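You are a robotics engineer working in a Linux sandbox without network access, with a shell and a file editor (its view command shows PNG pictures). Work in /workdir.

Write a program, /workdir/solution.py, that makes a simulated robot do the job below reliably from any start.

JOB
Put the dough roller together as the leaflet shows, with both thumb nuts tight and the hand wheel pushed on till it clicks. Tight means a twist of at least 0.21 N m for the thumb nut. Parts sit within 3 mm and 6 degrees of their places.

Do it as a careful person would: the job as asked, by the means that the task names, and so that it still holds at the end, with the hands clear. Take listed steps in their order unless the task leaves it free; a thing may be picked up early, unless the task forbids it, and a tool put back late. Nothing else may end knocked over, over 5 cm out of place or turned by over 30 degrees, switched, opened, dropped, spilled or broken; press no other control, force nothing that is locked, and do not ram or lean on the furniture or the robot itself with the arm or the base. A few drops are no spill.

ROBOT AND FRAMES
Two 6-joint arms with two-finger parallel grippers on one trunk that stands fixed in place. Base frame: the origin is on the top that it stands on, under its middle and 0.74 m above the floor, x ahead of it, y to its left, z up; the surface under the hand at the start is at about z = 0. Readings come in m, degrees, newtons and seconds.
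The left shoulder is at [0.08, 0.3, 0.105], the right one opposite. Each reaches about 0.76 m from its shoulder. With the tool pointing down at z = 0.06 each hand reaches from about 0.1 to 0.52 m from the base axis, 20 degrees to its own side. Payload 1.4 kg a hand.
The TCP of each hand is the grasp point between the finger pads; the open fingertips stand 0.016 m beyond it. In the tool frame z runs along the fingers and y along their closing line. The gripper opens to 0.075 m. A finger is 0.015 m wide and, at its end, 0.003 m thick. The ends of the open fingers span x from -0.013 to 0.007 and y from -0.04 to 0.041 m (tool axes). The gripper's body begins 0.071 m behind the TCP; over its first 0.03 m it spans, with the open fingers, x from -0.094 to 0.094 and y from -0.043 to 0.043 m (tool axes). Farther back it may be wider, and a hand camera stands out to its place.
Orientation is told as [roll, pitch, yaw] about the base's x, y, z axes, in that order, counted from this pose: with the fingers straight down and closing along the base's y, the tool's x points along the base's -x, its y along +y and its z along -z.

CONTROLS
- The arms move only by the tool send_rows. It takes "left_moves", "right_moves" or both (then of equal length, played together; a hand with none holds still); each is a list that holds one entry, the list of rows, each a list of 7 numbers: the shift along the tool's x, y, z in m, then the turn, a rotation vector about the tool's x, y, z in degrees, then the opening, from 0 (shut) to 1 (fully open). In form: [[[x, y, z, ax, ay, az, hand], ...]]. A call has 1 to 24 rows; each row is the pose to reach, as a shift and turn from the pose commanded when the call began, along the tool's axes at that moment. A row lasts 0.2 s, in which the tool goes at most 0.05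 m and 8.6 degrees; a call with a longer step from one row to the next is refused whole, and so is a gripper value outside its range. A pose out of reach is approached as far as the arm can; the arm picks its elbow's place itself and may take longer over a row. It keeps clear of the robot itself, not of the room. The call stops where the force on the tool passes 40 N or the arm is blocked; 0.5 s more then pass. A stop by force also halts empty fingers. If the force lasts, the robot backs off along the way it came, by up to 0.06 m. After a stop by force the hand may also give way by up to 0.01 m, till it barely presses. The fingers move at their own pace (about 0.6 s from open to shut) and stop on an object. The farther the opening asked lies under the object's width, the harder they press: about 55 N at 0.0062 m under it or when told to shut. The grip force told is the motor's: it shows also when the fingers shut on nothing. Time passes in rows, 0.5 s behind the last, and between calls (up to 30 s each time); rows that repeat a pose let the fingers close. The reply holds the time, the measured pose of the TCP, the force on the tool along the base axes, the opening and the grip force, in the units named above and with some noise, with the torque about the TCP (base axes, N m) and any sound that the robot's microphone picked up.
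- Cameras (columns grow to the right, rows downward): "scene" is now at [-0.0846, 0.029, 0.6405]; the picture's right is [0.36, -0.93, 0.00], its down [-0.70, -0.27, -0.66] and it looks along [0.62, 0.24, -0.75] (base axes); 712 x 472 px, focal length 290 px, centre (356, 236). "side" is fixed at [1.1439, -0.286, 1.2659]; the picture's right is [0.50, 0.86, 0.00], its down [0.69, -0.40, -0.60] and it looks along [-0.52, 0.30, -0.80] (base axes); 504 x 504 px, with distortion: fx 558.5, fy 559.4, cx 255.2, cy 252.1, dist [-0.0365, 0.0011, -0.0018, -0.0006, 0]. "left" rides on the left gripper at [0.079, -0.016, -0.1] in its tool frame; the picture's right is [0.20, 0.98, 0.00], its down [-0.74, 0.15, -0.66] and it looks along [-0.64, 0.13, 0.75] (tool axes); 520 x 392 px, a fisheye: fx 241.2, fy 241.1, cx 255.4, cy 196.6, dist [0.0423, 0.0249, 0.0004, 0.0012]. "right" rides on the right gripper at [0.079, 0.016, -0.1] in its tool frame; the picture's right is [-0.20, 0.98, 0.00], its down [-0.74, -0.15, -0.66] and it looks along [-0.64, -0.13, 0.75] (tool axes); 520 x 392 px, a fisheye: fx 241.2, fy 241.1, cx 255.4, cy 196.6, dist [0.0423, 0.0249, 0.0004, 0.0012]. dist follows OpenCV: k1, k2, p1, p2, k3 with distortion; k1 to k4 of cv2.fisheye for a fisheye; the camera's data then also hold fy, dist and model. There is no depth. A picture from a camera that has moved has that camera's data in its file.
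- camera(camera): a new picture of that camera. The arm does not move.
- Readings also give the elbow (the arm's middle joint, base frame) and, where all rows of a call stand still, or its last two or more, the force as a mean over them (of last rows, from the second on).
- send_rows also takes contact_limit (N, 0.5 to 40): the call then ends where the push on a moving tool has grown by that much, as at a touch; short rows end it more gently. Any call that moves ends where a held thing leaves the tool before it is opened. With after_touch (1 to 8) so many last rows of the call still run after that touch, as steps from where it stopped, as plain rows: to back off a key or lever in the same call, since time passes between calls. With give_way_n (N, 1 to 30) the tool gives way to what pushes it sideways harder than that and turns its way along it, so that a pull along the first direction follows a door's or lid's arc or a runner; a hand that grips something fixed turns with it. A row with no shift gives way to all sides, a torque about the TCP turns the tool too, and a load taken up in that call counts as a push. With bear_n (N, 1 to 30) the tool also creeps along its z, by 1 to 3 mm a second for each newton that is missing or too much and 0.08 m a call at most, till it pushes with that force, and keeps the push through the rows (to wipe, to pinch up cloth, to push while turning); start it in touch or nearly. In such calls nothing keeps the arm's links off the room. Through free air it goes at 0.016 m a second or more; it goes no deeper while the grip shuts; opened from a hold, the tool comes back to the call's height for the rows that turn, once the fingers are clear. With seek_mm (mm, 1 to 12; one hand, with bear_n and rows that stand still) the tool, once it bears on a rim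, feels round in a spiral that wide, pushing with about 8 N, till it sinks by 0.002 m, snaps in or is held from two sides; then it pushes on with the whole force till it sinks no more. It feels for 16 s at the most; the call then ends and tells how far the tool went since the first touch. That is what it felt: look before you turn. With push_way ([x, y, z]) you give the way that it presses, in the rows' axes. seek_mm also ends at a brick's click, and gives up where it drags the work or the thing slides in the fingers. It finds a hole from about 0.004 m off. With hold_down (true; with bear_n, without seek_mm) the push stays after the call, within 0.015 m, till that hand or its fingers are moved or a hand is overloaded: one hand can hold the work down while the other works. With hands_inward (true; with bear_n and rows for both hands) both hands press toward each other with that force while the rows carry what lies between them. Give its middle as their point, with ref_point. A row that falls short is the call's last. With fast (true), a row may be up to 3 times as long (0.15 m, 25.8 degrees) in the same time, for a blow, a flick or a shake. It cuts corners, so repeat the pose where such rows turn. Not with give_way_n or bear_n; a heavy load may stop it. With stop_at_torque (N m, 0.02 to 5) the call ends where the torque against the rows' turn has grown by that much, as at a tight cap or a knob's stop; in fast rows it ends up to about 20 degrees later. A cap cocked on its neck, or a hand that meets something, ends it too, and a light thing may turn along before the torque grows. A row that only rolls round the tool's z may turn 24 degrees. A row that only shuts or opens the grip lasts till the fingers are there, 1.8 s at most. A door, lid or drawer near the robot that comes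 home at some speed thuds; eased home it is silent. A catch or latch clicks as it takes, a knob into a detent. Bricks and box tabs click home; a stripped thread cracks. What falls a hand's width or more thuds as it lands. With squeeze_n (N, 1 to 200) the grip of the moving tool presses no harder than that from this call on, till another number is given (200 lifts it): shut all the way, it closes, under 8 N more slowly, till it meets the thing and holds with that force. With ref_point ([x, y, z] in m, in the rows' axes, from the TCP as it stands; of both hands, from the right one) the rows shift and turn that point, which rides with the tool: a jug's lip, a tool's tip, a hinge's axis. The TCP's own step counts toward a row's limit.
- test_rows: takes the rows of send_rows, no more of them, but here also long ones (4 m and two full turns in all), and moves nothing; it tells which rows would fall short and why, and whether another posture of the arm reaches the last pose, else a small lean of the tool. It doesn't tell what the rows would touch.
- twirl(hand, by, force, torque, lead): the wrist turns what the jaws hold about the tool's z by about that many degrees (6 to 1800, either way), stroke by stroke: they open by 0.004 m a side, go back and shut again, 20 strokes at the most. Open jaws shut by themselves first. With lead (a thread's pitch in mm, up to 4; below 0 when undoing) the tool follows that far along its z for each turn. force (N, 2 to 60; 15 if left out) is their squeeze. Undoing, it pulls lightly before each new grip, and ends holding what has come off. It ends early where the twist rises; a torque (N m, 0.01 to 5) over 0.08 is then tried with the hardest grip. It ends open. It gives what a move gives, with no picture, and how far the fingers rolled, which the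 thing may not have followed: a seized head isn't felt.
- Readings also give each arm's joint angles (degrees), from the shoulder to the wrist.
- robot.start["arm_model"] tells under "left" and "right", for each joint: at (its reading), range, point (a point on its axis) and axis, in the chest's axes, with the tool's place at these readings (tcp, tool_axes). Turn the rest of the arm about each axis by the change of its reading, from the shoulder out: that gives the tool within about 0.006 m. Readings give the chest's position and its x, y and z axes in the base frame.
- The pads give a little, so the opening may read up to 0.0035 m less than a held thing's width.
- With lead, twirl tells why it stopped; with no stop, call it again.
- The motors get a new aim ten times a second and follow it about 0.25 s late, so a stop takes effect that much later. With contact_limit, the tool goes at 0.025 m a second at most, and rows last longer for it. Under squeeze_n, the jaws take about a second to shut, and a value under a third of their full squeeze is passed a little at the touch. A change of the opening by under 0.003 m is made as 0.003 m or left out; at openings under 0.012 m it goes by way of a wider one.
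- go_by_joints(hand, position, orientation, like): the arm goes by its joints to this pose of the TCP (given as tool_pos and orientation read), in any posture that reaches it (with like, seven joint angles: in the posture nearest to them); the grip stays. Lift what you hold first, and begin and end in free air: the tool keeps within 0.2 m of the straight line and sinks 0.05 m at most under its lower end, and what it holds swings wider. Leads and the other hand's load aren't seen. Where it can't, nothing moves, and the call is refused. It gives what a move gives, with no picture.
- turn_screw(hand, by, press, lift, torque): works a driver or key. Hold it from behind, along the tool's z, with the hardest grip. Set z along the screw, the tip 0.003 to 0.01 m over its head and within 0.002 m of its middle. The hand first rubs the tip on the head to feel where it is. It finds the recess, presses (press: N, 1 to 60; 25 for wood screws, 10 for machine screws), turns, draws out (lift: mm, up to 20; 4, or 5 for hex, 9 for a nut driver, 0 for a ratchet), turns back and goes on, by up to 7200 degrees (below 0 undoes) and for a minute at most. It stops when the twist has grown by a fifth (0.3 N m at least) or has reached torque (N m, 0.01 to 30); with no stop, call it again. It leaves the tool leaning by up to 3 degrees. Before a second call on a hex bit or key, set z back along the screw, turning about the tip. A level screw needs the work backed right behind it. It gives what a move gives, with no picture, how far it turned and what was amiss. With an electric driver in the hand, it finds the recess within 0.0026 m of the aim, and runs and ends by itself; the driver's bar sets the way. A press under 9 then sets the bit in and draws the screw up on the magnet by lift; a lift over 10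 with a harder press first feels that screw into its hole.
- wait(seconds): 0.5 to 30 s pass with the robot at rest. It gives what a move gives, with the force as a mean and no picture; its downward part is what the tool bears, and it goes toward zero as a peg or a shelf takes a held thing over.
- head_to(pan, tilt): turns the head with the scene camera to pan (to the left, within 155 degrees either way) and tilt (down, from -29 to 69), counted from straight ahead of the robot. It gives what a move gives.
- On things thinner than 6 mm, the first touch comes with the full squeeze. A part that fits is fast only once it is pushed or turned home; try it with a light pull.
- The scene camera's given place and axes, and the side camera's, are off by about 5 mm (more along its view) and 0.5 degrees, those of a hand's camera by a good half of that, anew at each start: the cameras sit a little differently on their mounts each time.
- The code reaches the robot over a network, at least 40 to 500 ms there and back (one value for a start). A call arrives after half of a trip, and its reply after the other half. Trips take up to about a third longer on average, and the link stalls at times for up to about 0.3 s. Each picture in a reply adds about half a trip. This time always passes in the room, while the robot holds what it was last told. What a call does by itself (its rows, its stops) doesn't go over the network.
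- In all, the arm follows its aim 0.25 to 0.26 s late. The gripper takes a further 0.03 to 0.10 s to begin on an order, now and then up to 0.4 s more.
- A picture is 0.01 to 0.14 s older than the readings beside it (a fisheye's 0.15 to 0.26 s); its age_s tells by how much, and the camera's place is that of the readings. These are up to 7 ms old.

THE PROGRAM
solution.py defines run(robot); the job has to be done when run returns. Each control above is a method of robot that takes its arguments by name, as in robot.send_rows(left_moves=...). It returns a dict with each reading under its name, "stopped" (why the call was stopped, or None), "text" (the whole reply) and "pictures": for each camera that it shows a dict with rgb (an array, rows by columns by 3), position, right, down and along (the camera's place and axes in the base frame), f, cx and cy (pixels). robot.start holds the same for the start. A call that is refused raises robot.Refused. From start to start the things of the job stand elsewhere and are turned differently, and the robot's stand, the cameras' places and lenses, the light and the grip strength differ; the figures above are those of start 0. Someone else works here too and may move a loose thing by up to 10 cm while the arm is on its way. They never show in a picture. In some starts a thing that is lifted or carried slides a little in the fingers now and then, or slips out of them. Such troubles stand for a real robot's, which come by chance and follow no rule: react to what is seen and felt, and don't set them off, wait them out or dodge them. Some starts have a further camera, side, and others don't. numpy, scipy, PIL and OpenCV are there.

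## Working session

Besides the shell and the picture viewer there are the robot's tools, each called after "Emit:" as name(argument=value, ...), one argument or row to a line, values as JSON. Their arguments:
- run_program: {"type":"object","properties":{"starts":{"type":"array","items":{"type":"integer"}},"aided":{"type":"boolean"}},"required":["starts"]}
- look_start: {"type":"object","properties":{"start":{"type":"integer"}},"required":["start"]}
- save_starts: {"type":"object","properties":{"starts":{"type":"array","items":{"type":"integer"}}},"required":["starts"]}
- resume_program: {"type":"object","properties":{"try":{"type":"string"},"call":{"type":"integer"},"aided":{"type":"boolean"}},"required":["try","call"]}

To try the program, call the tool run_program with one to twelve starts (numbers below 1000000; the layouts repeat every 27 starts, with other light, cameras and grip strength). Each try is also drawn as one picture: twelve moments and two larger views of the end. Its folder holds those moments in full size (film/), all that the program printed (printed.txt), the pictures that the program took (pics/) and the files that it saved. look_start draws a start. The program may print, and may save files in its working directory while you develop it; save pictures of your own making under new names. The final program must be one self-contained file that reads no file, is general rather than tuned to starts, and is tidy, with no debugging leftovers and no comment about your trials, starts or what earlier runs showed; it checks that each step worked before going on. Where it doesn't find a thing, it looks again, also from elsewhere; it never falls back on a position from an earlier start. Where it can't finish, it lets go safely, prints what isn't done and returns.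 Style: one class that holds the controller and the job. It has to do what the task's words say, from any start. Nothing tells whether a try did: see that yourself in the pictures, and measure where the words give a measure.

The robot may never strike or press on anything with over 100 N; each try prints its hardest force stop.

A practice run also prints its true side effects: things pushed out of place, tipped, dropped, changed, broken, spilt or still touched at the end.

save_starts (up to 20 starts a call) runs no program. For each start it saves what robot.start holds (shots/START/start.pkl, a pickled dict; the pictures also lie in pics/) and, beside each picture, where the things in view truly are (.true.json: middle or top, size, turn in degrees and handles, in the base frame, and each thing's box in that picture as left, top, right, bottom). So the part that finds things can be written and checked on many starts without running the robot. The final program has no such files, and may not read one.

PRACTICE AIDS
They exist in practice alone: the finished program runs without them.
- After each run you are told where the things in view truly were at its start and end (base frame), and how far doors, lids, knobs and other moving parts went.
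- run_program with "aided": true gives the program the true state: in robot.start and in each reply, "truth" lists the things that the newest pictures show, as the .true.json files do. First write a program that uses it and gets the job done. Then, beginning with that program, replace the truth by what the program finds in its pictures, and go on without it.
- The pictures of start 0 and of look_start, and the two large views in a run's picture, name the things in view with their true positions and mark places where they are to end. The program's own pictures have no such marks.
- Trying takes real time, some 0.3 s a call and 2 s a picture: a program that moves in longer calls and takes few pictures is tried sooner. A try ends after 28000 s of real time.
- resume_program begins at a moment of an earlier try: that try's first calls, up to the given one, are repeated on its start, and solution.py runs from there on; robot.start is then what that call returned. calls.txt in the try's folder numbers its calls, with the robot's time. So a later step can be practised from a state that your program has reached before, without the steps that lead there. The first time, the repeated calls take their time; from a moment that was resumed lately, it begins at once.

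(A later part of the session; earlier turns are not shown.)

View /workdir/tmp/m.png

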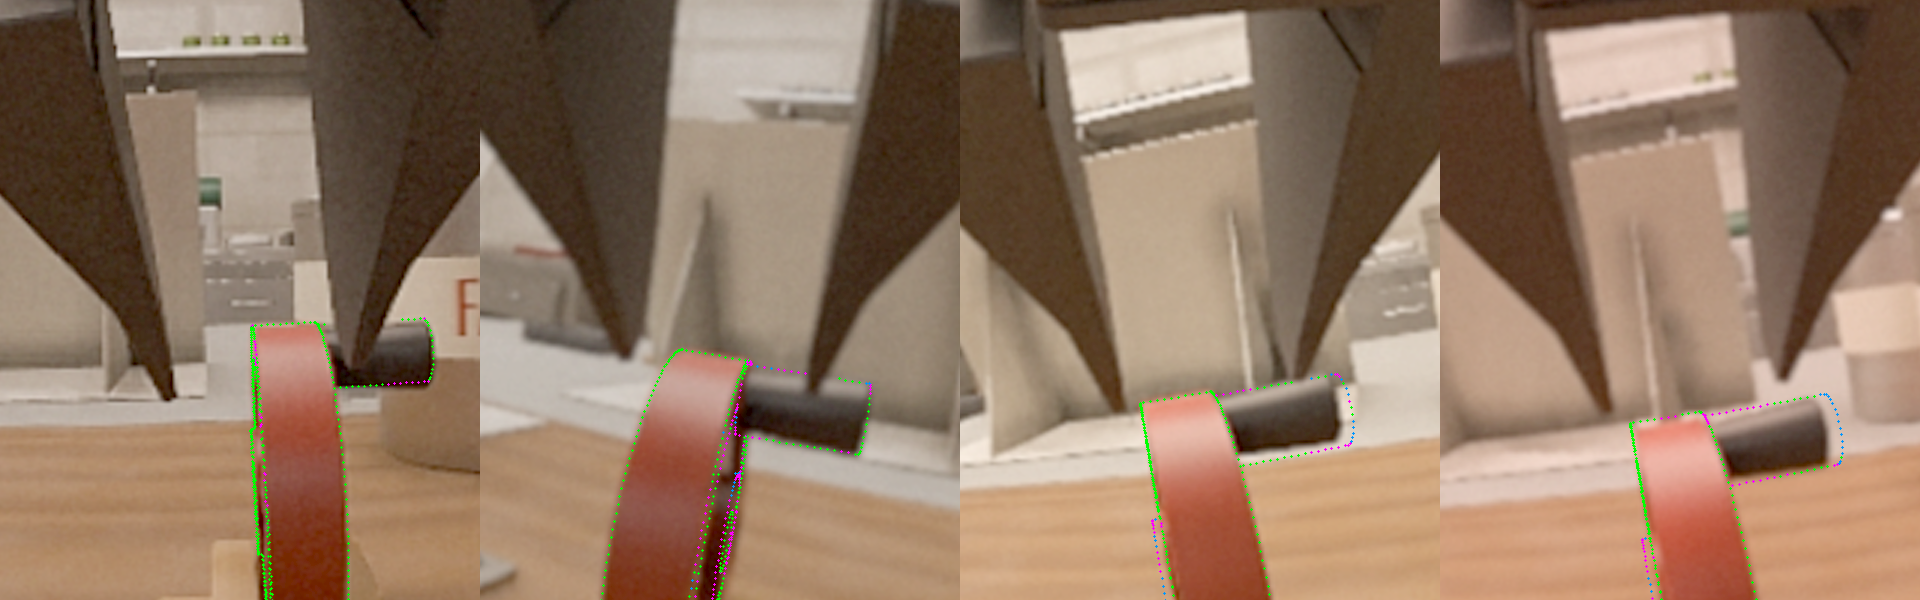

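```bash
cd /workdir; wc -l src/*.py; cat tmp/z11.py
```

```text
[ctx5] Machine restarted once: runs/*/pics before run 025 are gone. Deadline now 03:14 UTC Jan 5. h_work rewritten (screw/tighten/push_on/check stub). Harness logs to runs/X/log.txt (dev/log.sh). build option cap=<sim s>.
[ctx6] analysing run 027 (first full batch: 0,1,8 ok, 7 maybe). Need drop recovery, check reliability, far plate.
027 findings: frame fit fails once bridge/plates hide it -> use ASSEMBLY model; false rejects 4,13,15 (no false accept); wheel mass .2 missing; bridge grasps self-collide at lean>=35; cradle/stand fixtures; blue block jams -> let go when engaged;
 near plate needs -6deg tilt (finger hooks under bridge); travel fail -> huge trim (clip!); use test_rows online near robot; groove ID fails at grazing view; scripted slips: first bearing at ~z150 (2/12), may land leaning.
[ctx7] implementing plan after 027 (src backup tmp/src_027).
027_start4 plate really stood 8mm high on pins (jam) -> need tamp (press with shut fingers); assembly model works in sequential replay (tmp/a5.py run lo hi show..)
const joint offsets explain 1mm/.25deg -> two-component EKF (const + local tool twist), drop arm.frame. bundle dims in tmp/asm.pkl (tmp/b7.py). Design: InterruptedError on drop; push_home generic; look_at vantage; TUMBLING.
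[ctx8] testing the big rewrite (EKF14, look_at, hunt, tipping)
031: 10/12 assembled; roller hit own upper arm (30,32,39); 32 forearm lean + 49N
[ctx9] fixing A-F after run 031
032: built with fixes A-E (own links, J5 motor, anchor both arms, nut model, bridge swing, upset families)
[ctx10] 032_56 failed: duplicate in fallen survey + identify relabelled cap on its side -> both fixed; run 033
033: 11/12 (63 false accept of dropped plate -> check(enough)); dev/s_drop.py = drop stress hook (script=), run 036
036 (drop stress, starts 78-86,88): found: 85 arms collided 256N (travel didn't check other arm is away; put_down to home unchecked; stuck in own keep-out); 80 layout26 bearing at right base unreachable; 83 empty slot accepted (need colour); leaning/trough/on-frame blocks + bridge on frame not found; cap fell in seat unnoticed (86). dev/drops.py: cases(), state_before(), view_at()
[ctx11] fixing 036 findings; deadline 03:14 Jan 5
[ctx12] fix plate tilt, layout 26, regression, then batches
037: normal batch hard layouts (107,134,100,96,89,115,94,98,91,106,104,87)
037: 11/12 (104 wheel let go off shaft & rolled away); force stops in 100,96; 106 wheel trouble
   154 src/a_geom.py
   143 src/b_shape.py
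    99 src/c_models.py
   397 src/d_vision.py
   152 src/e_hand.py
   327 src/f_control.py
   307 src/g_job.py
   460 src/h_work.py
  2039 total
__name__='x'
exec(open('/workdir/tmp/z5.py').read())
W=pickle.load(open('tmp/wheels.pkl','rb'));FIX={'033_start77':(3,0),'037_start104':(0,0),'037_start106':(12,8)};ims=[]
for run,ok,true,rows in W:
    L=open(f'runs/{run}/log.txt').read().split('===== wheel')[1].split('put_in')[0].splitlines()
    l=[l for l in L if 'wheel q' in l][-1];c=int(l.split()[0]);old=l.split('wheel q ')[1].split('err')[0]
    A,arm,d,x=at(run,c);arm.error=err_at(run,c-1,arm.name);arm.width=.032;t=A.loose('wheel')[0];T0=t.pose
    if run=='037_start100': continue
    p=picture(shots_of(run)[c]);A.look=lambda arm:A.hand_view(arm,p);_s=seek;R=[]
    seek=lambda *a:(R.append(_s(*a)),R[-1])[1]
    A.confirm(arm,t);seek=_s
    # tool at the grasp, in the newly found wheel's frame
    cp=int([l for l in L if 'picked True' in l][-1].split()[0]);D=[d for d in pickle.load(open(f'runs/{run}/data.pkl','rb')) if d[0]==cp-1][0]
    g=inv(A.tool(arm,D[5]))@t.pose
    if run in FIX: true=rows[0]['grip'][:3,3]+np.array([FIX[run][0],0,FIX[run][1]])/1e3@rows[1]['tool'][:3,:3]
    print(run.ljust(13),arm.name[0],old[:11],'new q %.2f n %d'%(R[0].quality,R[0].support),'shift',(t.pose-T0)[:3,3]*1e3,'old err',((rows[0]['grip'][:3,3]-true)@g[:3,:3])[[0,2]]*1e3,'new err',((g[:3,3]-true)@g[:3,:3])[[0,2]]*1e3)
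    if run.split('start')[1] in sys.argv[1:]: ims.append(marks(A.look(arm),SHAPES['wheel'],R[0].pose,(),3)[300:900,540:1020])
sheet(ims,4,'tmp/m.png',.7)
```

```bash
cd /workdir; cat src/a_geom.py src/b_shape.py src/c_models.py
```

```text
"""Puts the dough roller together as its leaflet shows.

Every part is found by fitting its edge model to a picture. The hand's camera sees the held
part and the frame together, so a part is lined up by sight and then let down by feel.
Lengths are in metres and angles in radians, except in the models, which are in millimetres.
"""
from contextlib import suppress
from itertools import product
from types import SimpleNamespace as Record

import cv2
import numpy as np
from scipy.spatial import Delaunay
from scipy.spatial.transform import Rotation

rad, norm = np.radians, np.linalg.norm
X, Y, Z = AXES = np.eye(3)
CORNERS = np.array(list(product((-1, 1), repeat=3)))
DOWN = np.diag([-1.0, 1.0, -1.0])


# ---------------------------------------------------------------- poses

def unit(v):
    return v / (norm(v, axis=-1, keepdims=True) + 1e-12)


def rot(vector):
    return Rotation.from_rotvec(np.array(vector, float)).as_matrix()


def rotvec(R):
    return Rotation.from_matrix(np.array(R, float)).as_rotvec()


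def pose(R=AXES, p=(0, 0, 0)):
    T = np.zeros(np.broadcast_shapes(np.shape(R)[:-2], np.shape(p)[:-1]) + (4, 4))
    T[..., :3, :3], T[..., :3, 3], T[..., 3, 3] = R, p, 1
    return T


def shift(p):
    return pose(AXES, p)


def planar(x, y, yaw, z=0.0):
    return pose(rot(np.multiply.outer(yaw, Z)), np.stack(np.broadcast_arrays(x, y, z), -1))


def inv(T):
    R = np.swapaxes(T[..., :3, :3], -1, -2)
    return pose(R, -(R @ T[..., :3, 3:])[..., 0])


def apply(T, P):
    return np.asarray(P) @ np.swapaxes(T[..., :3, :3], -1, -2) + (T[..., None, :3, 3] if T.ndim > 2 else T[:3, 3])


def twist(d):
    return pose(rot(d[3:]), d[:3])


def adjoint(T):
    """Carries a twist from a pose's own frame to the outer one."""
    carry = np.kron(np.eye(2), T[:3, :3])
    carry[:3, 3:] = np.cross(T[:3, 3], T[:3, :3].T).T
    return carry


def turned(axis, degrees):
    return pose(rot(np.outer(rad(degrees), axis)))


def gap(A, B):
    """The shift and turn from pose A to pose B, along the outer axes."""
    return np.concatenate([B[..., :3, 3] - A[..., :3, 3],
                           rotvec(B[..., :3, :3] @ np.swapaxes(A[..., :3, :3], -1, -2))], -1)


def likeness(poses, others):
    """For each pose, how many of the others are about the same."""
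    return sum(np.exp(-4 * (((poses - T) * [1, 1, 1, 10]) ** 2).sum((-1, -2))) for T in others)


def between(A, B, count):
    d = np.outer(np.arange(1, count + 1) / count, gap(A, B))
    return pose(rot(d[:, 3:]) @ A[:3, :3], A[:3, 3] + d[:, :3])


def yaw_of(T):
    return np.arctan2(T[..., 1, 0] - T[..., 0, 1], T[..., 0, 0] + T[..., 1, 1])


def wrap(angle, period=2 * np.pi):
    return (angle + period / 2) % period - period / 2


# ---------------------------------------------------------------- the arm's kinematics
# Joints: heading, shoulder, elbow, wrist pitch, wrist yaw, roll. `side` is 1 on the left, -1 on the right.

UPPER, FORE, CRANK, WRIST = 0.264, np.hypot(0.245, 0.06), np.arctan2(0.06, 0.245), 0.074
SHOULDER = np.array([0.02, 0.105])
TOOL = np.array([0.044, 0.0, 0.1663])
LOW, HIGH = rad([-148, -88, 17, -88, -88, -118]), rad([148, 118, 175, 88, 88, 118])


def arm_base(side):
    return np.array([0.06, 0.3 * side, 0.0])


def forward(side, q):
    """The tool's pose, a point on each joint's axis, and these axes."""
    q = np.asarray(q, float)
    zero = 0 * q[..., 0]
    out = np.stack([np.cos(q[..., 0]), np.sin(q[..., 0]), zero], -1)
    across = np.cross(Z, out)
    pitch = np.cumsum(q[..., 1:4], -1)[..., None]
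    points = [arm_base(side) + 0 * out, arm_base(side) + SHOULDER[0] * out + SHOULDER[1] * Z]
    for length, angle in zip((UPPER, FORE, WRIST), np.moveaxis(pitch, -2, 0) - np.reshape([0, CRANK, 0], (3,) + (1,) * q.ndim)):
        link = np.sin(angle) * out + np.cos(angle) * Z
        points.append(points[-1] + length * link)
    hinge = np.cross(link, across)
    yaw, roll = q[..., 4:5], q[..., 5:6]
    z = np.cos(yaw) * link + np.sin(yaw) * across
    x = np.sin(roll) * np.cross(hinge, z) - np.cos(roll) * hinge
    R = np.stack([x, np.cross(z, x), z], -1)
    return (pose(R, points[-1] + R @ TOOL), np.stack(points + points[-1:], -2),
            np.stack([Z + 0 * out, across, across, across, hinge, z], -2))


def jacobian(side, q, point=None):
    T, points, axes = forward(side, q)
    return np.vstack([np.cross(axes, (T[:3, 3] if point is None else point) - points).T, axes.T])


def inverse(side, T):
    """Joint angles for tool poses. Toward a pose beyond its length the arm is stretched out."""
    x, z = T[..., :3, 0], T[..., :3, 2]
    w = T[..., :3, 3] - T[..., :3, :3] @ TOOL - arm_base(side)
    heading = np.arctan2(w[..., 1], w[..., 0])
    out = unit(w * [1, 1, 0])
    across = np.cross(Z, out)
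    pitch = np.pi - np.arctan2((z * out).sum(-1), -z[..., 2])
    hinge = -np.cos(pitch)[..., None] * out + np.sin(pitch)[..., None] * Z
    roll = np.arctan2((x * np.cross(hinge, z)).sum(-1), -(x * hinge).sum(-1))
    r = (w * out).sum(-1) - SHOULDER[0] - WRIST * np.sin(pitch)
    h = w[..., 2] - SHOULDER[1] - WRIST * np.cos(pitch)
    cos = (r * r + h * h - UPPER ** 2 - FORE ** 2) / (2 * UPPER * FORE)
    bend = np.arccos(np.clip(cos, -1, np.cos(LOW[2] - CRANK)))
    shoulder = np.arctan2(r, h) - np.arctan2(FORE * np.sin(bend), UPPER + FORE * np.cos(bend))
    return np.stack([heading, shoulder, bend + CRANK, wrap(pitch - shoulder - bend - CRANK),
                     np.arcsin(np.clip((z * across).sum(-1), -1, 1)), roll], -1)


# ---------------------------------------------------------------- solids and their edges

PLAIN, WHITE, RED, BLUE, BLACK, BRASS = range(6)


def box(x0, x1, y0, y1, z0, z1, tint=PLAIN, fillet=0.0, weight=1.0):
    a, b = np.array([x0, y0, z0]) / 1e3, np.array([x1, y1, z1]) / 1e3
    return Record(mid=(a + b) / 2, half=np.abs(b - a) / 2, axis=None, tint=tint, fillet=fillet / 1e3,
                  weight=weight, cut=False)


def rod(axis, u, v, radius, low, high, tint=PLAIN, weight=1.0, cut=False):
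    """A cylinder along a coordinate axis; u and v are its other two coordinates."""
    return Record(mid=np.insert([u / 1e3, v / 1e3], axis, (low + high) / 2e3),
                  half=np.insert([radius / 1e3] * 2, axis, abs(high - low) / 2e3),
                  axis=axis, tint=tint, fillet=0.0, weight=weight, cut=cut)


def clearance(solid, P):
    """Signed distance of points from a solid."""
    d = [np.abs(P[..., k] - solid.mid[k]) for k in range(3)]
    if solid.axis is None:
        d = np.array([a - half for a, half in zip(d, solid.half)])
    else:
        k, i, j = solid.axis, (solid.axis + 1) % 3, (solid.axis + 2) % 3
        d = np.array([d[k] - solid.half[k], np.hypot(d[i], d[j]) - solid.half[i]])
    return norm(np.maximum(d, 0), axis=0) + np.minimum(d.max(0), 0)


def distance(shape, P):
    d = np.min([clearance(s, P) for s in shape.solids], 0)
    for s in shape.cuts:
        d = np.maximum(d, -clearance(s, P))
    return d


def edge_samples(solid, step):
    """Rows of place, tangent, the two faces' normals, rounding radius, flank (of a rod) and weight."""
    mid, half, fillet, rows = solid.mid, solid.half, solid.fillet, []

    def spread(length):
        count = max(2, round(length / step))
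        return (2 * np.arange(count)[:, None] + 1) / count - 1

    def add(P, tangent, first, second, radius, flank):
        rows.append(np.hstack([np.broadcast_to(a, (len(P), np.shape(a)[-1]))
                               for a in (P, tangent, first, second, [radius, flank, solid.weight])]))

    for k in range(3) if solid.axis is None else [solid.axis]:
        e, u, v = np.roll(AXES, -k, 0)
        along = mid + spread(2 * half[k]) * (half[k] - fillet) * e
        for a in (-1, 1):
            if solid.axis is None:
                for b in (-1, 1):
                    add(along + (a * u + b * v) * (half - fillet), e, a * u, b * v, fillet, 0)
                continue
            radius = half @ u
            angle = np.pi * spread(max(2 * np.pi * radius, 10 * step))
            out = np.cos(angle) * u + np.sin(angle) * v
            add(mid + a * half * e + radius * out, np.cross(e, out), a * e, -out if solid.cut else out, 0, 0)
            if not solid.cut:
                add(along, e, u, v, radius, a)
    return np.vstack(rows)


def shape_of(parts, step=0.002):
    """A model: its solids, and points on the edges that remain when they are joined."""
    shape = Record(solids=[s for s in parts if not s.cut], cuts=[s for s in parts if s.cut], slack=0.0, good_fit=0.8, outlines={})
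    rows = np.vstack([edge_samples(s, step) for s in parts if s.weight])
    first, second, radius, flank = rows[:, 6:9], rows[:, 9:12], rows[:, 12:13], rows[:, 13]
    corner = rows[:, :3] + radius * (first + second)
    filled = [distance(shape, corner + 1.5e-4 * (a * first + b * second)) < 0 for a, b in product((-1, 1), repeat=2)]
    rows = rows[(flank != 0) | filled[0] & (np.sum(filled, 0) % 2 == 1)]
    shape.P, shape.tangent, shape.first, shape.second = (rows[:, k:k + 3] for k in (0, 3, 6, 9))
    shape.radius, shape.flank, shape.weight, shape.step = *rows[:, 12:].T, np.full((len(rows), 1), step)
    shape.mid = np.array([s.mid for s in shape.solids])
    shape.half = np.array([s.half - 0.4 * s.fillet - 1e-4 for s in shape.solids])
    shape.round = np.array([(np.arange(3) != s.axis) & (s.axis is not None) for s in shape.solids])
    shape.tint = np.array([s.tint for s in shape.solids])
    shape.main = max(shape.solids, key=lambda s: (s.tint != PLAIN) * s.half.prod() * (norm(s.mid[:2]) < 0.02))
    low, high = (shape.mid - shape.half).min(0), (shape.mid + shape.half).max(0)
    shape.centre, shape.extent = (low + high) / 2, (high - low) / 2
    return shape


def joined(shape, part, place):
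    """How a model looks with a part added at a place. Its edges have some slack, since parts have play."""
    moved = vars(part) | {"P": part.P + place, "mid": part.mid + place}
    rows = {name: np.concatenate([vars(shape)[name], moved[name]])
            for name in ("P", "tangent", "first", "second", "radius", "flank", "weight", "step", "mid", "half", "round", "tint")}
    return Record(**vars(shape) | rows | {"slack": 0.0005, "outlines": {}})


def ray_hits(shape, eye, rays):
    """How far along each ray (in its own length) it enters each solid; inf where it misses."""
    start, rays = eye - shape.mid, np.where(np.abs(rays) < 1e-9, 1e-9, rays)
    near, far = -np.inf, np.inf
    for k in range(3):
        middle, width = -start[:, k] / rays[:, k:k + 1], shape.half[:, k] / np.abs(rays[:, k:k + 1])
        near, far = np.maximum(near, middle - width), np.minimum(far, middle + width)
    rods = shape.round.any(1)
    if rods.any():
        plane, start = shape.round[rods], start[rods]
        a, b = rays ** 2 @ plane.T, rays @ (start * plane).T
        square = b * b - a * ((start ** 2 * plane).sum(1) - (shape.half[rods] * plane).max(1) ** 2)
        root = np.sqrt(np.maximum(square, 0))
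        near[:, rods] = np.where(square > 0, np.maximum(near[:, rods], (-b - root) / a), np.inf)
        far[:, rods] = np.minimum(far[:, rods], (root - b) / a)
    return np.where((near < far) & (far > 0), near, np.inf)


def seen_edges(shape, eye):
    """The edge points that the shape itself doesn't hide: index, place, outward direction."""
    sight = shape.P - eye
    faces = (shape.first * sight).sum(1) < 0, (shape.second * sight).sum(1) < 0
    out, ridge = unit(np.cross(shape.tangent, sight)), unit(shape.first + shape.second)
    out *= np.where(shape.flank != 0, shape.flank, np.sign((out * ridge).sum(1) + 1e-12))[:, None]
    rim = (faces[0] != faces[1]) | (shape.flank != 0)
    square = sight - shape.tangent * (sight * shape.tangent).sum(1, keepdims=True)
    near = np.minimum(shape.radius / norm(square, axis=1), 1)[:, None]
    P = shape.P + shape.radius[:, None] * np.where(rim[:, None], np.sqrt(1 - near ** 2) * out - near * unit(square), ridge)
    index = np.flatnonzero(faces[0] | rim)
    rays = P[index] - eye
    index = index[ray_hits(shape, eye, rays).min(1) > 1 - 6e-4 / norm(rays, axis=1)]
    return index, P[index], out[index]


def outline(shape, eye, count=80):
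    """Points where a coloured solid ends, seen from about there: place, outward direction, tint."""
    direction, level = np.round(4 * unit(eye - shape.centre)), round(2 * np.log2(norm(eye - shape.centre)))
    key = (*direction, level)
    if key not in shape.outlines:
        eye = shape.centre + unit(direction + 0.01) * 2 ** (level / 2)
        index, P, out = seen_edges(shape, eye)
        hits = [ray_hits(shape, eye, P + way * 0.002 * out - eye) for way in (-1, 1)]
        inner, outer = (np.where(np.isfinite(h.min(1)), shape.tint[h.argmin(1)], PLAIN) for h in hits)
        share = norm(np.cross(shape.tangent[index], unit(P - eye)), axis=1) * (inner != PLAIN) * (inner != outer)
        share = share / np.sqrt(np.bincount(inner, share)[inner] + 1e-9)
        pick = np.searchsorted(np.cumsum(share), (np.arange(count) + 0.5) / count * share.sum())
        shape.outlines[key] = np.column_stack([P, out, inner])[pick] if len(P) else np.zeros((count, 7))
    return shape.outlines[key]


# ---------------------------------------------------------------- the things, in millimetres
# Each is modelled as it sits in the roller: x away from the robot, y along the rollers to the gears, z up.

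CHEEK, STUD, PLATE_X, PLATE_Y = 116.0, 28.2, 67.9, 80.5
SLOT_FLOOR, POST_TOP, STUD_TOP, PIN_TOP, REST_TOP, REST_PIN_TOP = 50.0, 138.1, 161.2, 147.5, 77.8, 89.0
BRASS_HEIGHT, BLUE_HEIGHT, NUT_SEAT = 20.0, 47.5, 146.2


def frame_solids():
    solids = [box(-104, 104, -140, 140, 1, 6.2, WHITE)]
    for s in (-1, 1):
        solids += [box(-39.6, 39.6, s * 108, s * 123.7, 6.2, SLOT_FLOOR, RED, 0.4),
                   box(s * 34.6, s * 39.9, -108, 108, 6.2, 39.3, RED, 0.5),
                   rod(2, STUD, s * CHEEK, 3.9, POST_TOP, STUD_TOP), rod(2, -STUD, s * CHEEK, 3.6, POST_TOP, PIN_TOP, weight=0.3)]
        for r in (-1, 1):
            solids += [box(r * 15.7, r * 39.6, s * 108, s * 123.7, SLOT_FLOOR, POST_TOP, RED, 0.4),
                       box(r * 48.4, r * 88.5, s * 72.8, s * 88.4, 6.2, REST_TOP, PLAIN, 0.6),
                       rod(2, r * PLATE_X, s * PLATE_Y, 3, REST_TOP, REST_PIN_TOP)]
    return solids


def block_solids(height, tint, grooves):
    return ([box(-14.4, 14.4, -8.8, 8.8, 0, height, tint, 0.3)]
            + [box(-20.4, 20.4, s * 8.8, s * 12.7, 0, height, tint, 0.3) for s in (-1, 1)]
            + [rod(1, 0, z, 6.5, -12.7, 12.7, cut=True) for z in grooves])


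def roller_solids(stub):
    return [rod(1, 0, 0, 22.2, -90.1, 90.1, WHITE), rod(1, 0, 0, 13, -98.3, 98.3), rod(1, 0, 0, 5.9, -stub, 133.5),
            rod(1, 0, 0, 25.5, 133.5, 141.7, BLACK, 0.05)]


def bridge_solids():
    solids = [box(-11.1, 11.1, -104, 104, 3.6, 8, WHITE, 0.5), box(-10.4, 10.4, -69.8, 69.8, 8, 22.2, BLACK, 1.8)]
    for s in (-1, 1):
        solids += [box(-40, 40, s * 104, s * 128, 0, 8, WHITE, 0.5)]
        solids += [rod(2, r * STUD, s * CHEEK, 4.8, 0, 8, cut=True) for r in (-1, 1)]
    return solids


def wheel_shape():
    """Seen edge on, only the short ends of its outline tell how far off the wheel is, so they count more and all has to fit."""
    solids = [rod(1, 0, 0, 42.2, -7.8, 7.8, RED), rod(1, 0, 0, 16, -9.5, 9.5, RED, 0.1), rod(1, 0, 33.5, 8, -35.5, -7.8, BLACK, 0.3)]
    hollows = [rod(1, 0, 0, *size, weight=0.1, cut=True) for size in ((7.3, -9.5, 9.5), (33.9, 6.8, 7.8), (33.9, -7.8, -6.8))]
    shape = shape_of(solids + hollows, 0.0015)
    shape.weight[shape.flank != 0] *= 4
    shape.good_fit = 1.0
    return shape


SHAPES = {
    "frame": shape_of(frame_solids()),
    "bearing": shape_of(block_solids(BRASS_HEIGHT, BRASS, [BRASS_HEIGHT]), 0.001),
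    "cap": shape_of(block_solids(BRASS_HEIGHT, BRASS, [0]), 0.001),
    "block": shape_of(block_solids(BLUE_HEIGHT, BLUE, [0, BLUE_HEIGHT]), 0.001),
    "drive roller": shape_of(roller_solids(154.5) + [rod(1, 0, 0, 8.5, -136.5, -132.5)]),
    "upper roller": shape_of(roller_solids(134.5)),
    "bridge": shape_of(bridge_solids(), 0.0015),
    "nut": shape_of([rod(2, 0, 0, 15.1, 6.25, 18, BLACK), rod(2, 0, 0, 9.9, 0, 6.25, weight=0.5),
                     rod(2, 0, 0, 4.8, 0, 18, cut=True)], 0.001),
    "plate": shape_of([box(-27.5, 27.5, -95.7, 95.7, 0, 12, WHITE, 0.3)]
                      + [rod(2, 0, s * PLATE_Y, 4.5, 0, 12, cut=True) for s in (-1, 1)], 0.0015),
    "wheel": wheel_shape(),
    "tin": shape_of([rod(2, 0, 0, 66, 0, 164, weight=0.5), rod(2, 0, 0, 67.5, 155, 164), rod(2, 0, 0, 66.4, 48, 108),
                     rod(2, 0, 0, 12, 164, 178)], 0.005),
    "mast": shape_of([rod(2, 0, 0, 62, 0, 650)], 0.05),
    "cradle": shape_of([box(-45, 45, -110, 110, -34, -28)] + [box(-45, 45, s * 110, s * 122, -34, -4) for s in (-1, 1)], 0.05),
    "stand": shape_of([box(-38, 38, -24, 24, -52, -46), box(-30, 30, -13, 13, -46, -26)], 0.05),
    "leaflet": shape_of([box(0, 3, -212, 212, 0, 303, WHITE)], 0.006),
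}

# How each thing stands at the start, above its place on the table.
RESTS = {kind: np.eye(4) for kind in SHAPES} | {
    "drive roller": shift(0.034 * Z), "upper roller": shift(0.034 * Z), "wheel": shift(0.052 * Z),
    "leaflet": pose(rot(rad(30) * Y))}

# How things may lie on the bare table: the blocks upright, on one of four sides, or upside down.
# A bearing that is upside down is a cap.
BLOCKS = ("bearing", "cap", "block")
SIDES = rot(np.array([0 * X, X, Y, -X, -Y, 2 * Y]) * np.pi / 2)
LIES = {kind: pose(SIDES, np.outer(np.abs(SIDES[:, 2]) @ SHAPES[kind].extent, Z)) @ shift(-SHAPES[kind].centre) for kind in BLOCKS}
LIES |= {kind: shift([0.023 * ("roller" in kind) * Z]) for kind in SHAPES if kind not in BLOCKS}
FLIPS = {kind: pose(rot(np.pi * Y), 2 * SHAPES[kind].centre) for kind in SHAPES}

# The turn about the upright after which a thing looks the same, or within which it is sought.
PERIODS = {"nut": 0.1, "bearing": np.pi, "cap": np.pi, "block": np.pi, "plate": np.pi, "bridge": np.pi,
           "frame": np.pi, "leaflet": np.pi}

# The left hand's camera in the tool frame, and its fingers' outlines from their inner faces. The right is mirrored.
MOUNT = pose(Rotation.from_matrix([[0.20282, -0.73845, -0.64308], [0.97922, 0.15315, 0.13296],
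                                   [0.0003, -0.65669, 0.75416]]).as_matrix(), [0.07905, -0.0161, -0.1001])
FINGERS = np.array([
    [[5.6, 24.3, -68.0], [7.1, 22.7, -49.3], [7.1, 7.1, -12.4], [7.3, 2.5, 12.9],
     [-4.0, 0.3, 15.3], [-19.7, 0.5, -2.1], [-45.7, 2.0, -33.2], [-80.0, 2.0, -68.0]],
    [[6.6, -25.0, -61.5], [6.8, -24.9, -54.4], [6.6, -7.4, -12.3], [7.1, -2.8, 11.7],
     [-3.0, 0.2, 14.4], [-20.8, -0.3, -2.9], [-51.7, -1.9, -46.6], [-80.0, -2.0, -68.0]]]) / 1e3
FULL_OPENING = 0.075
```

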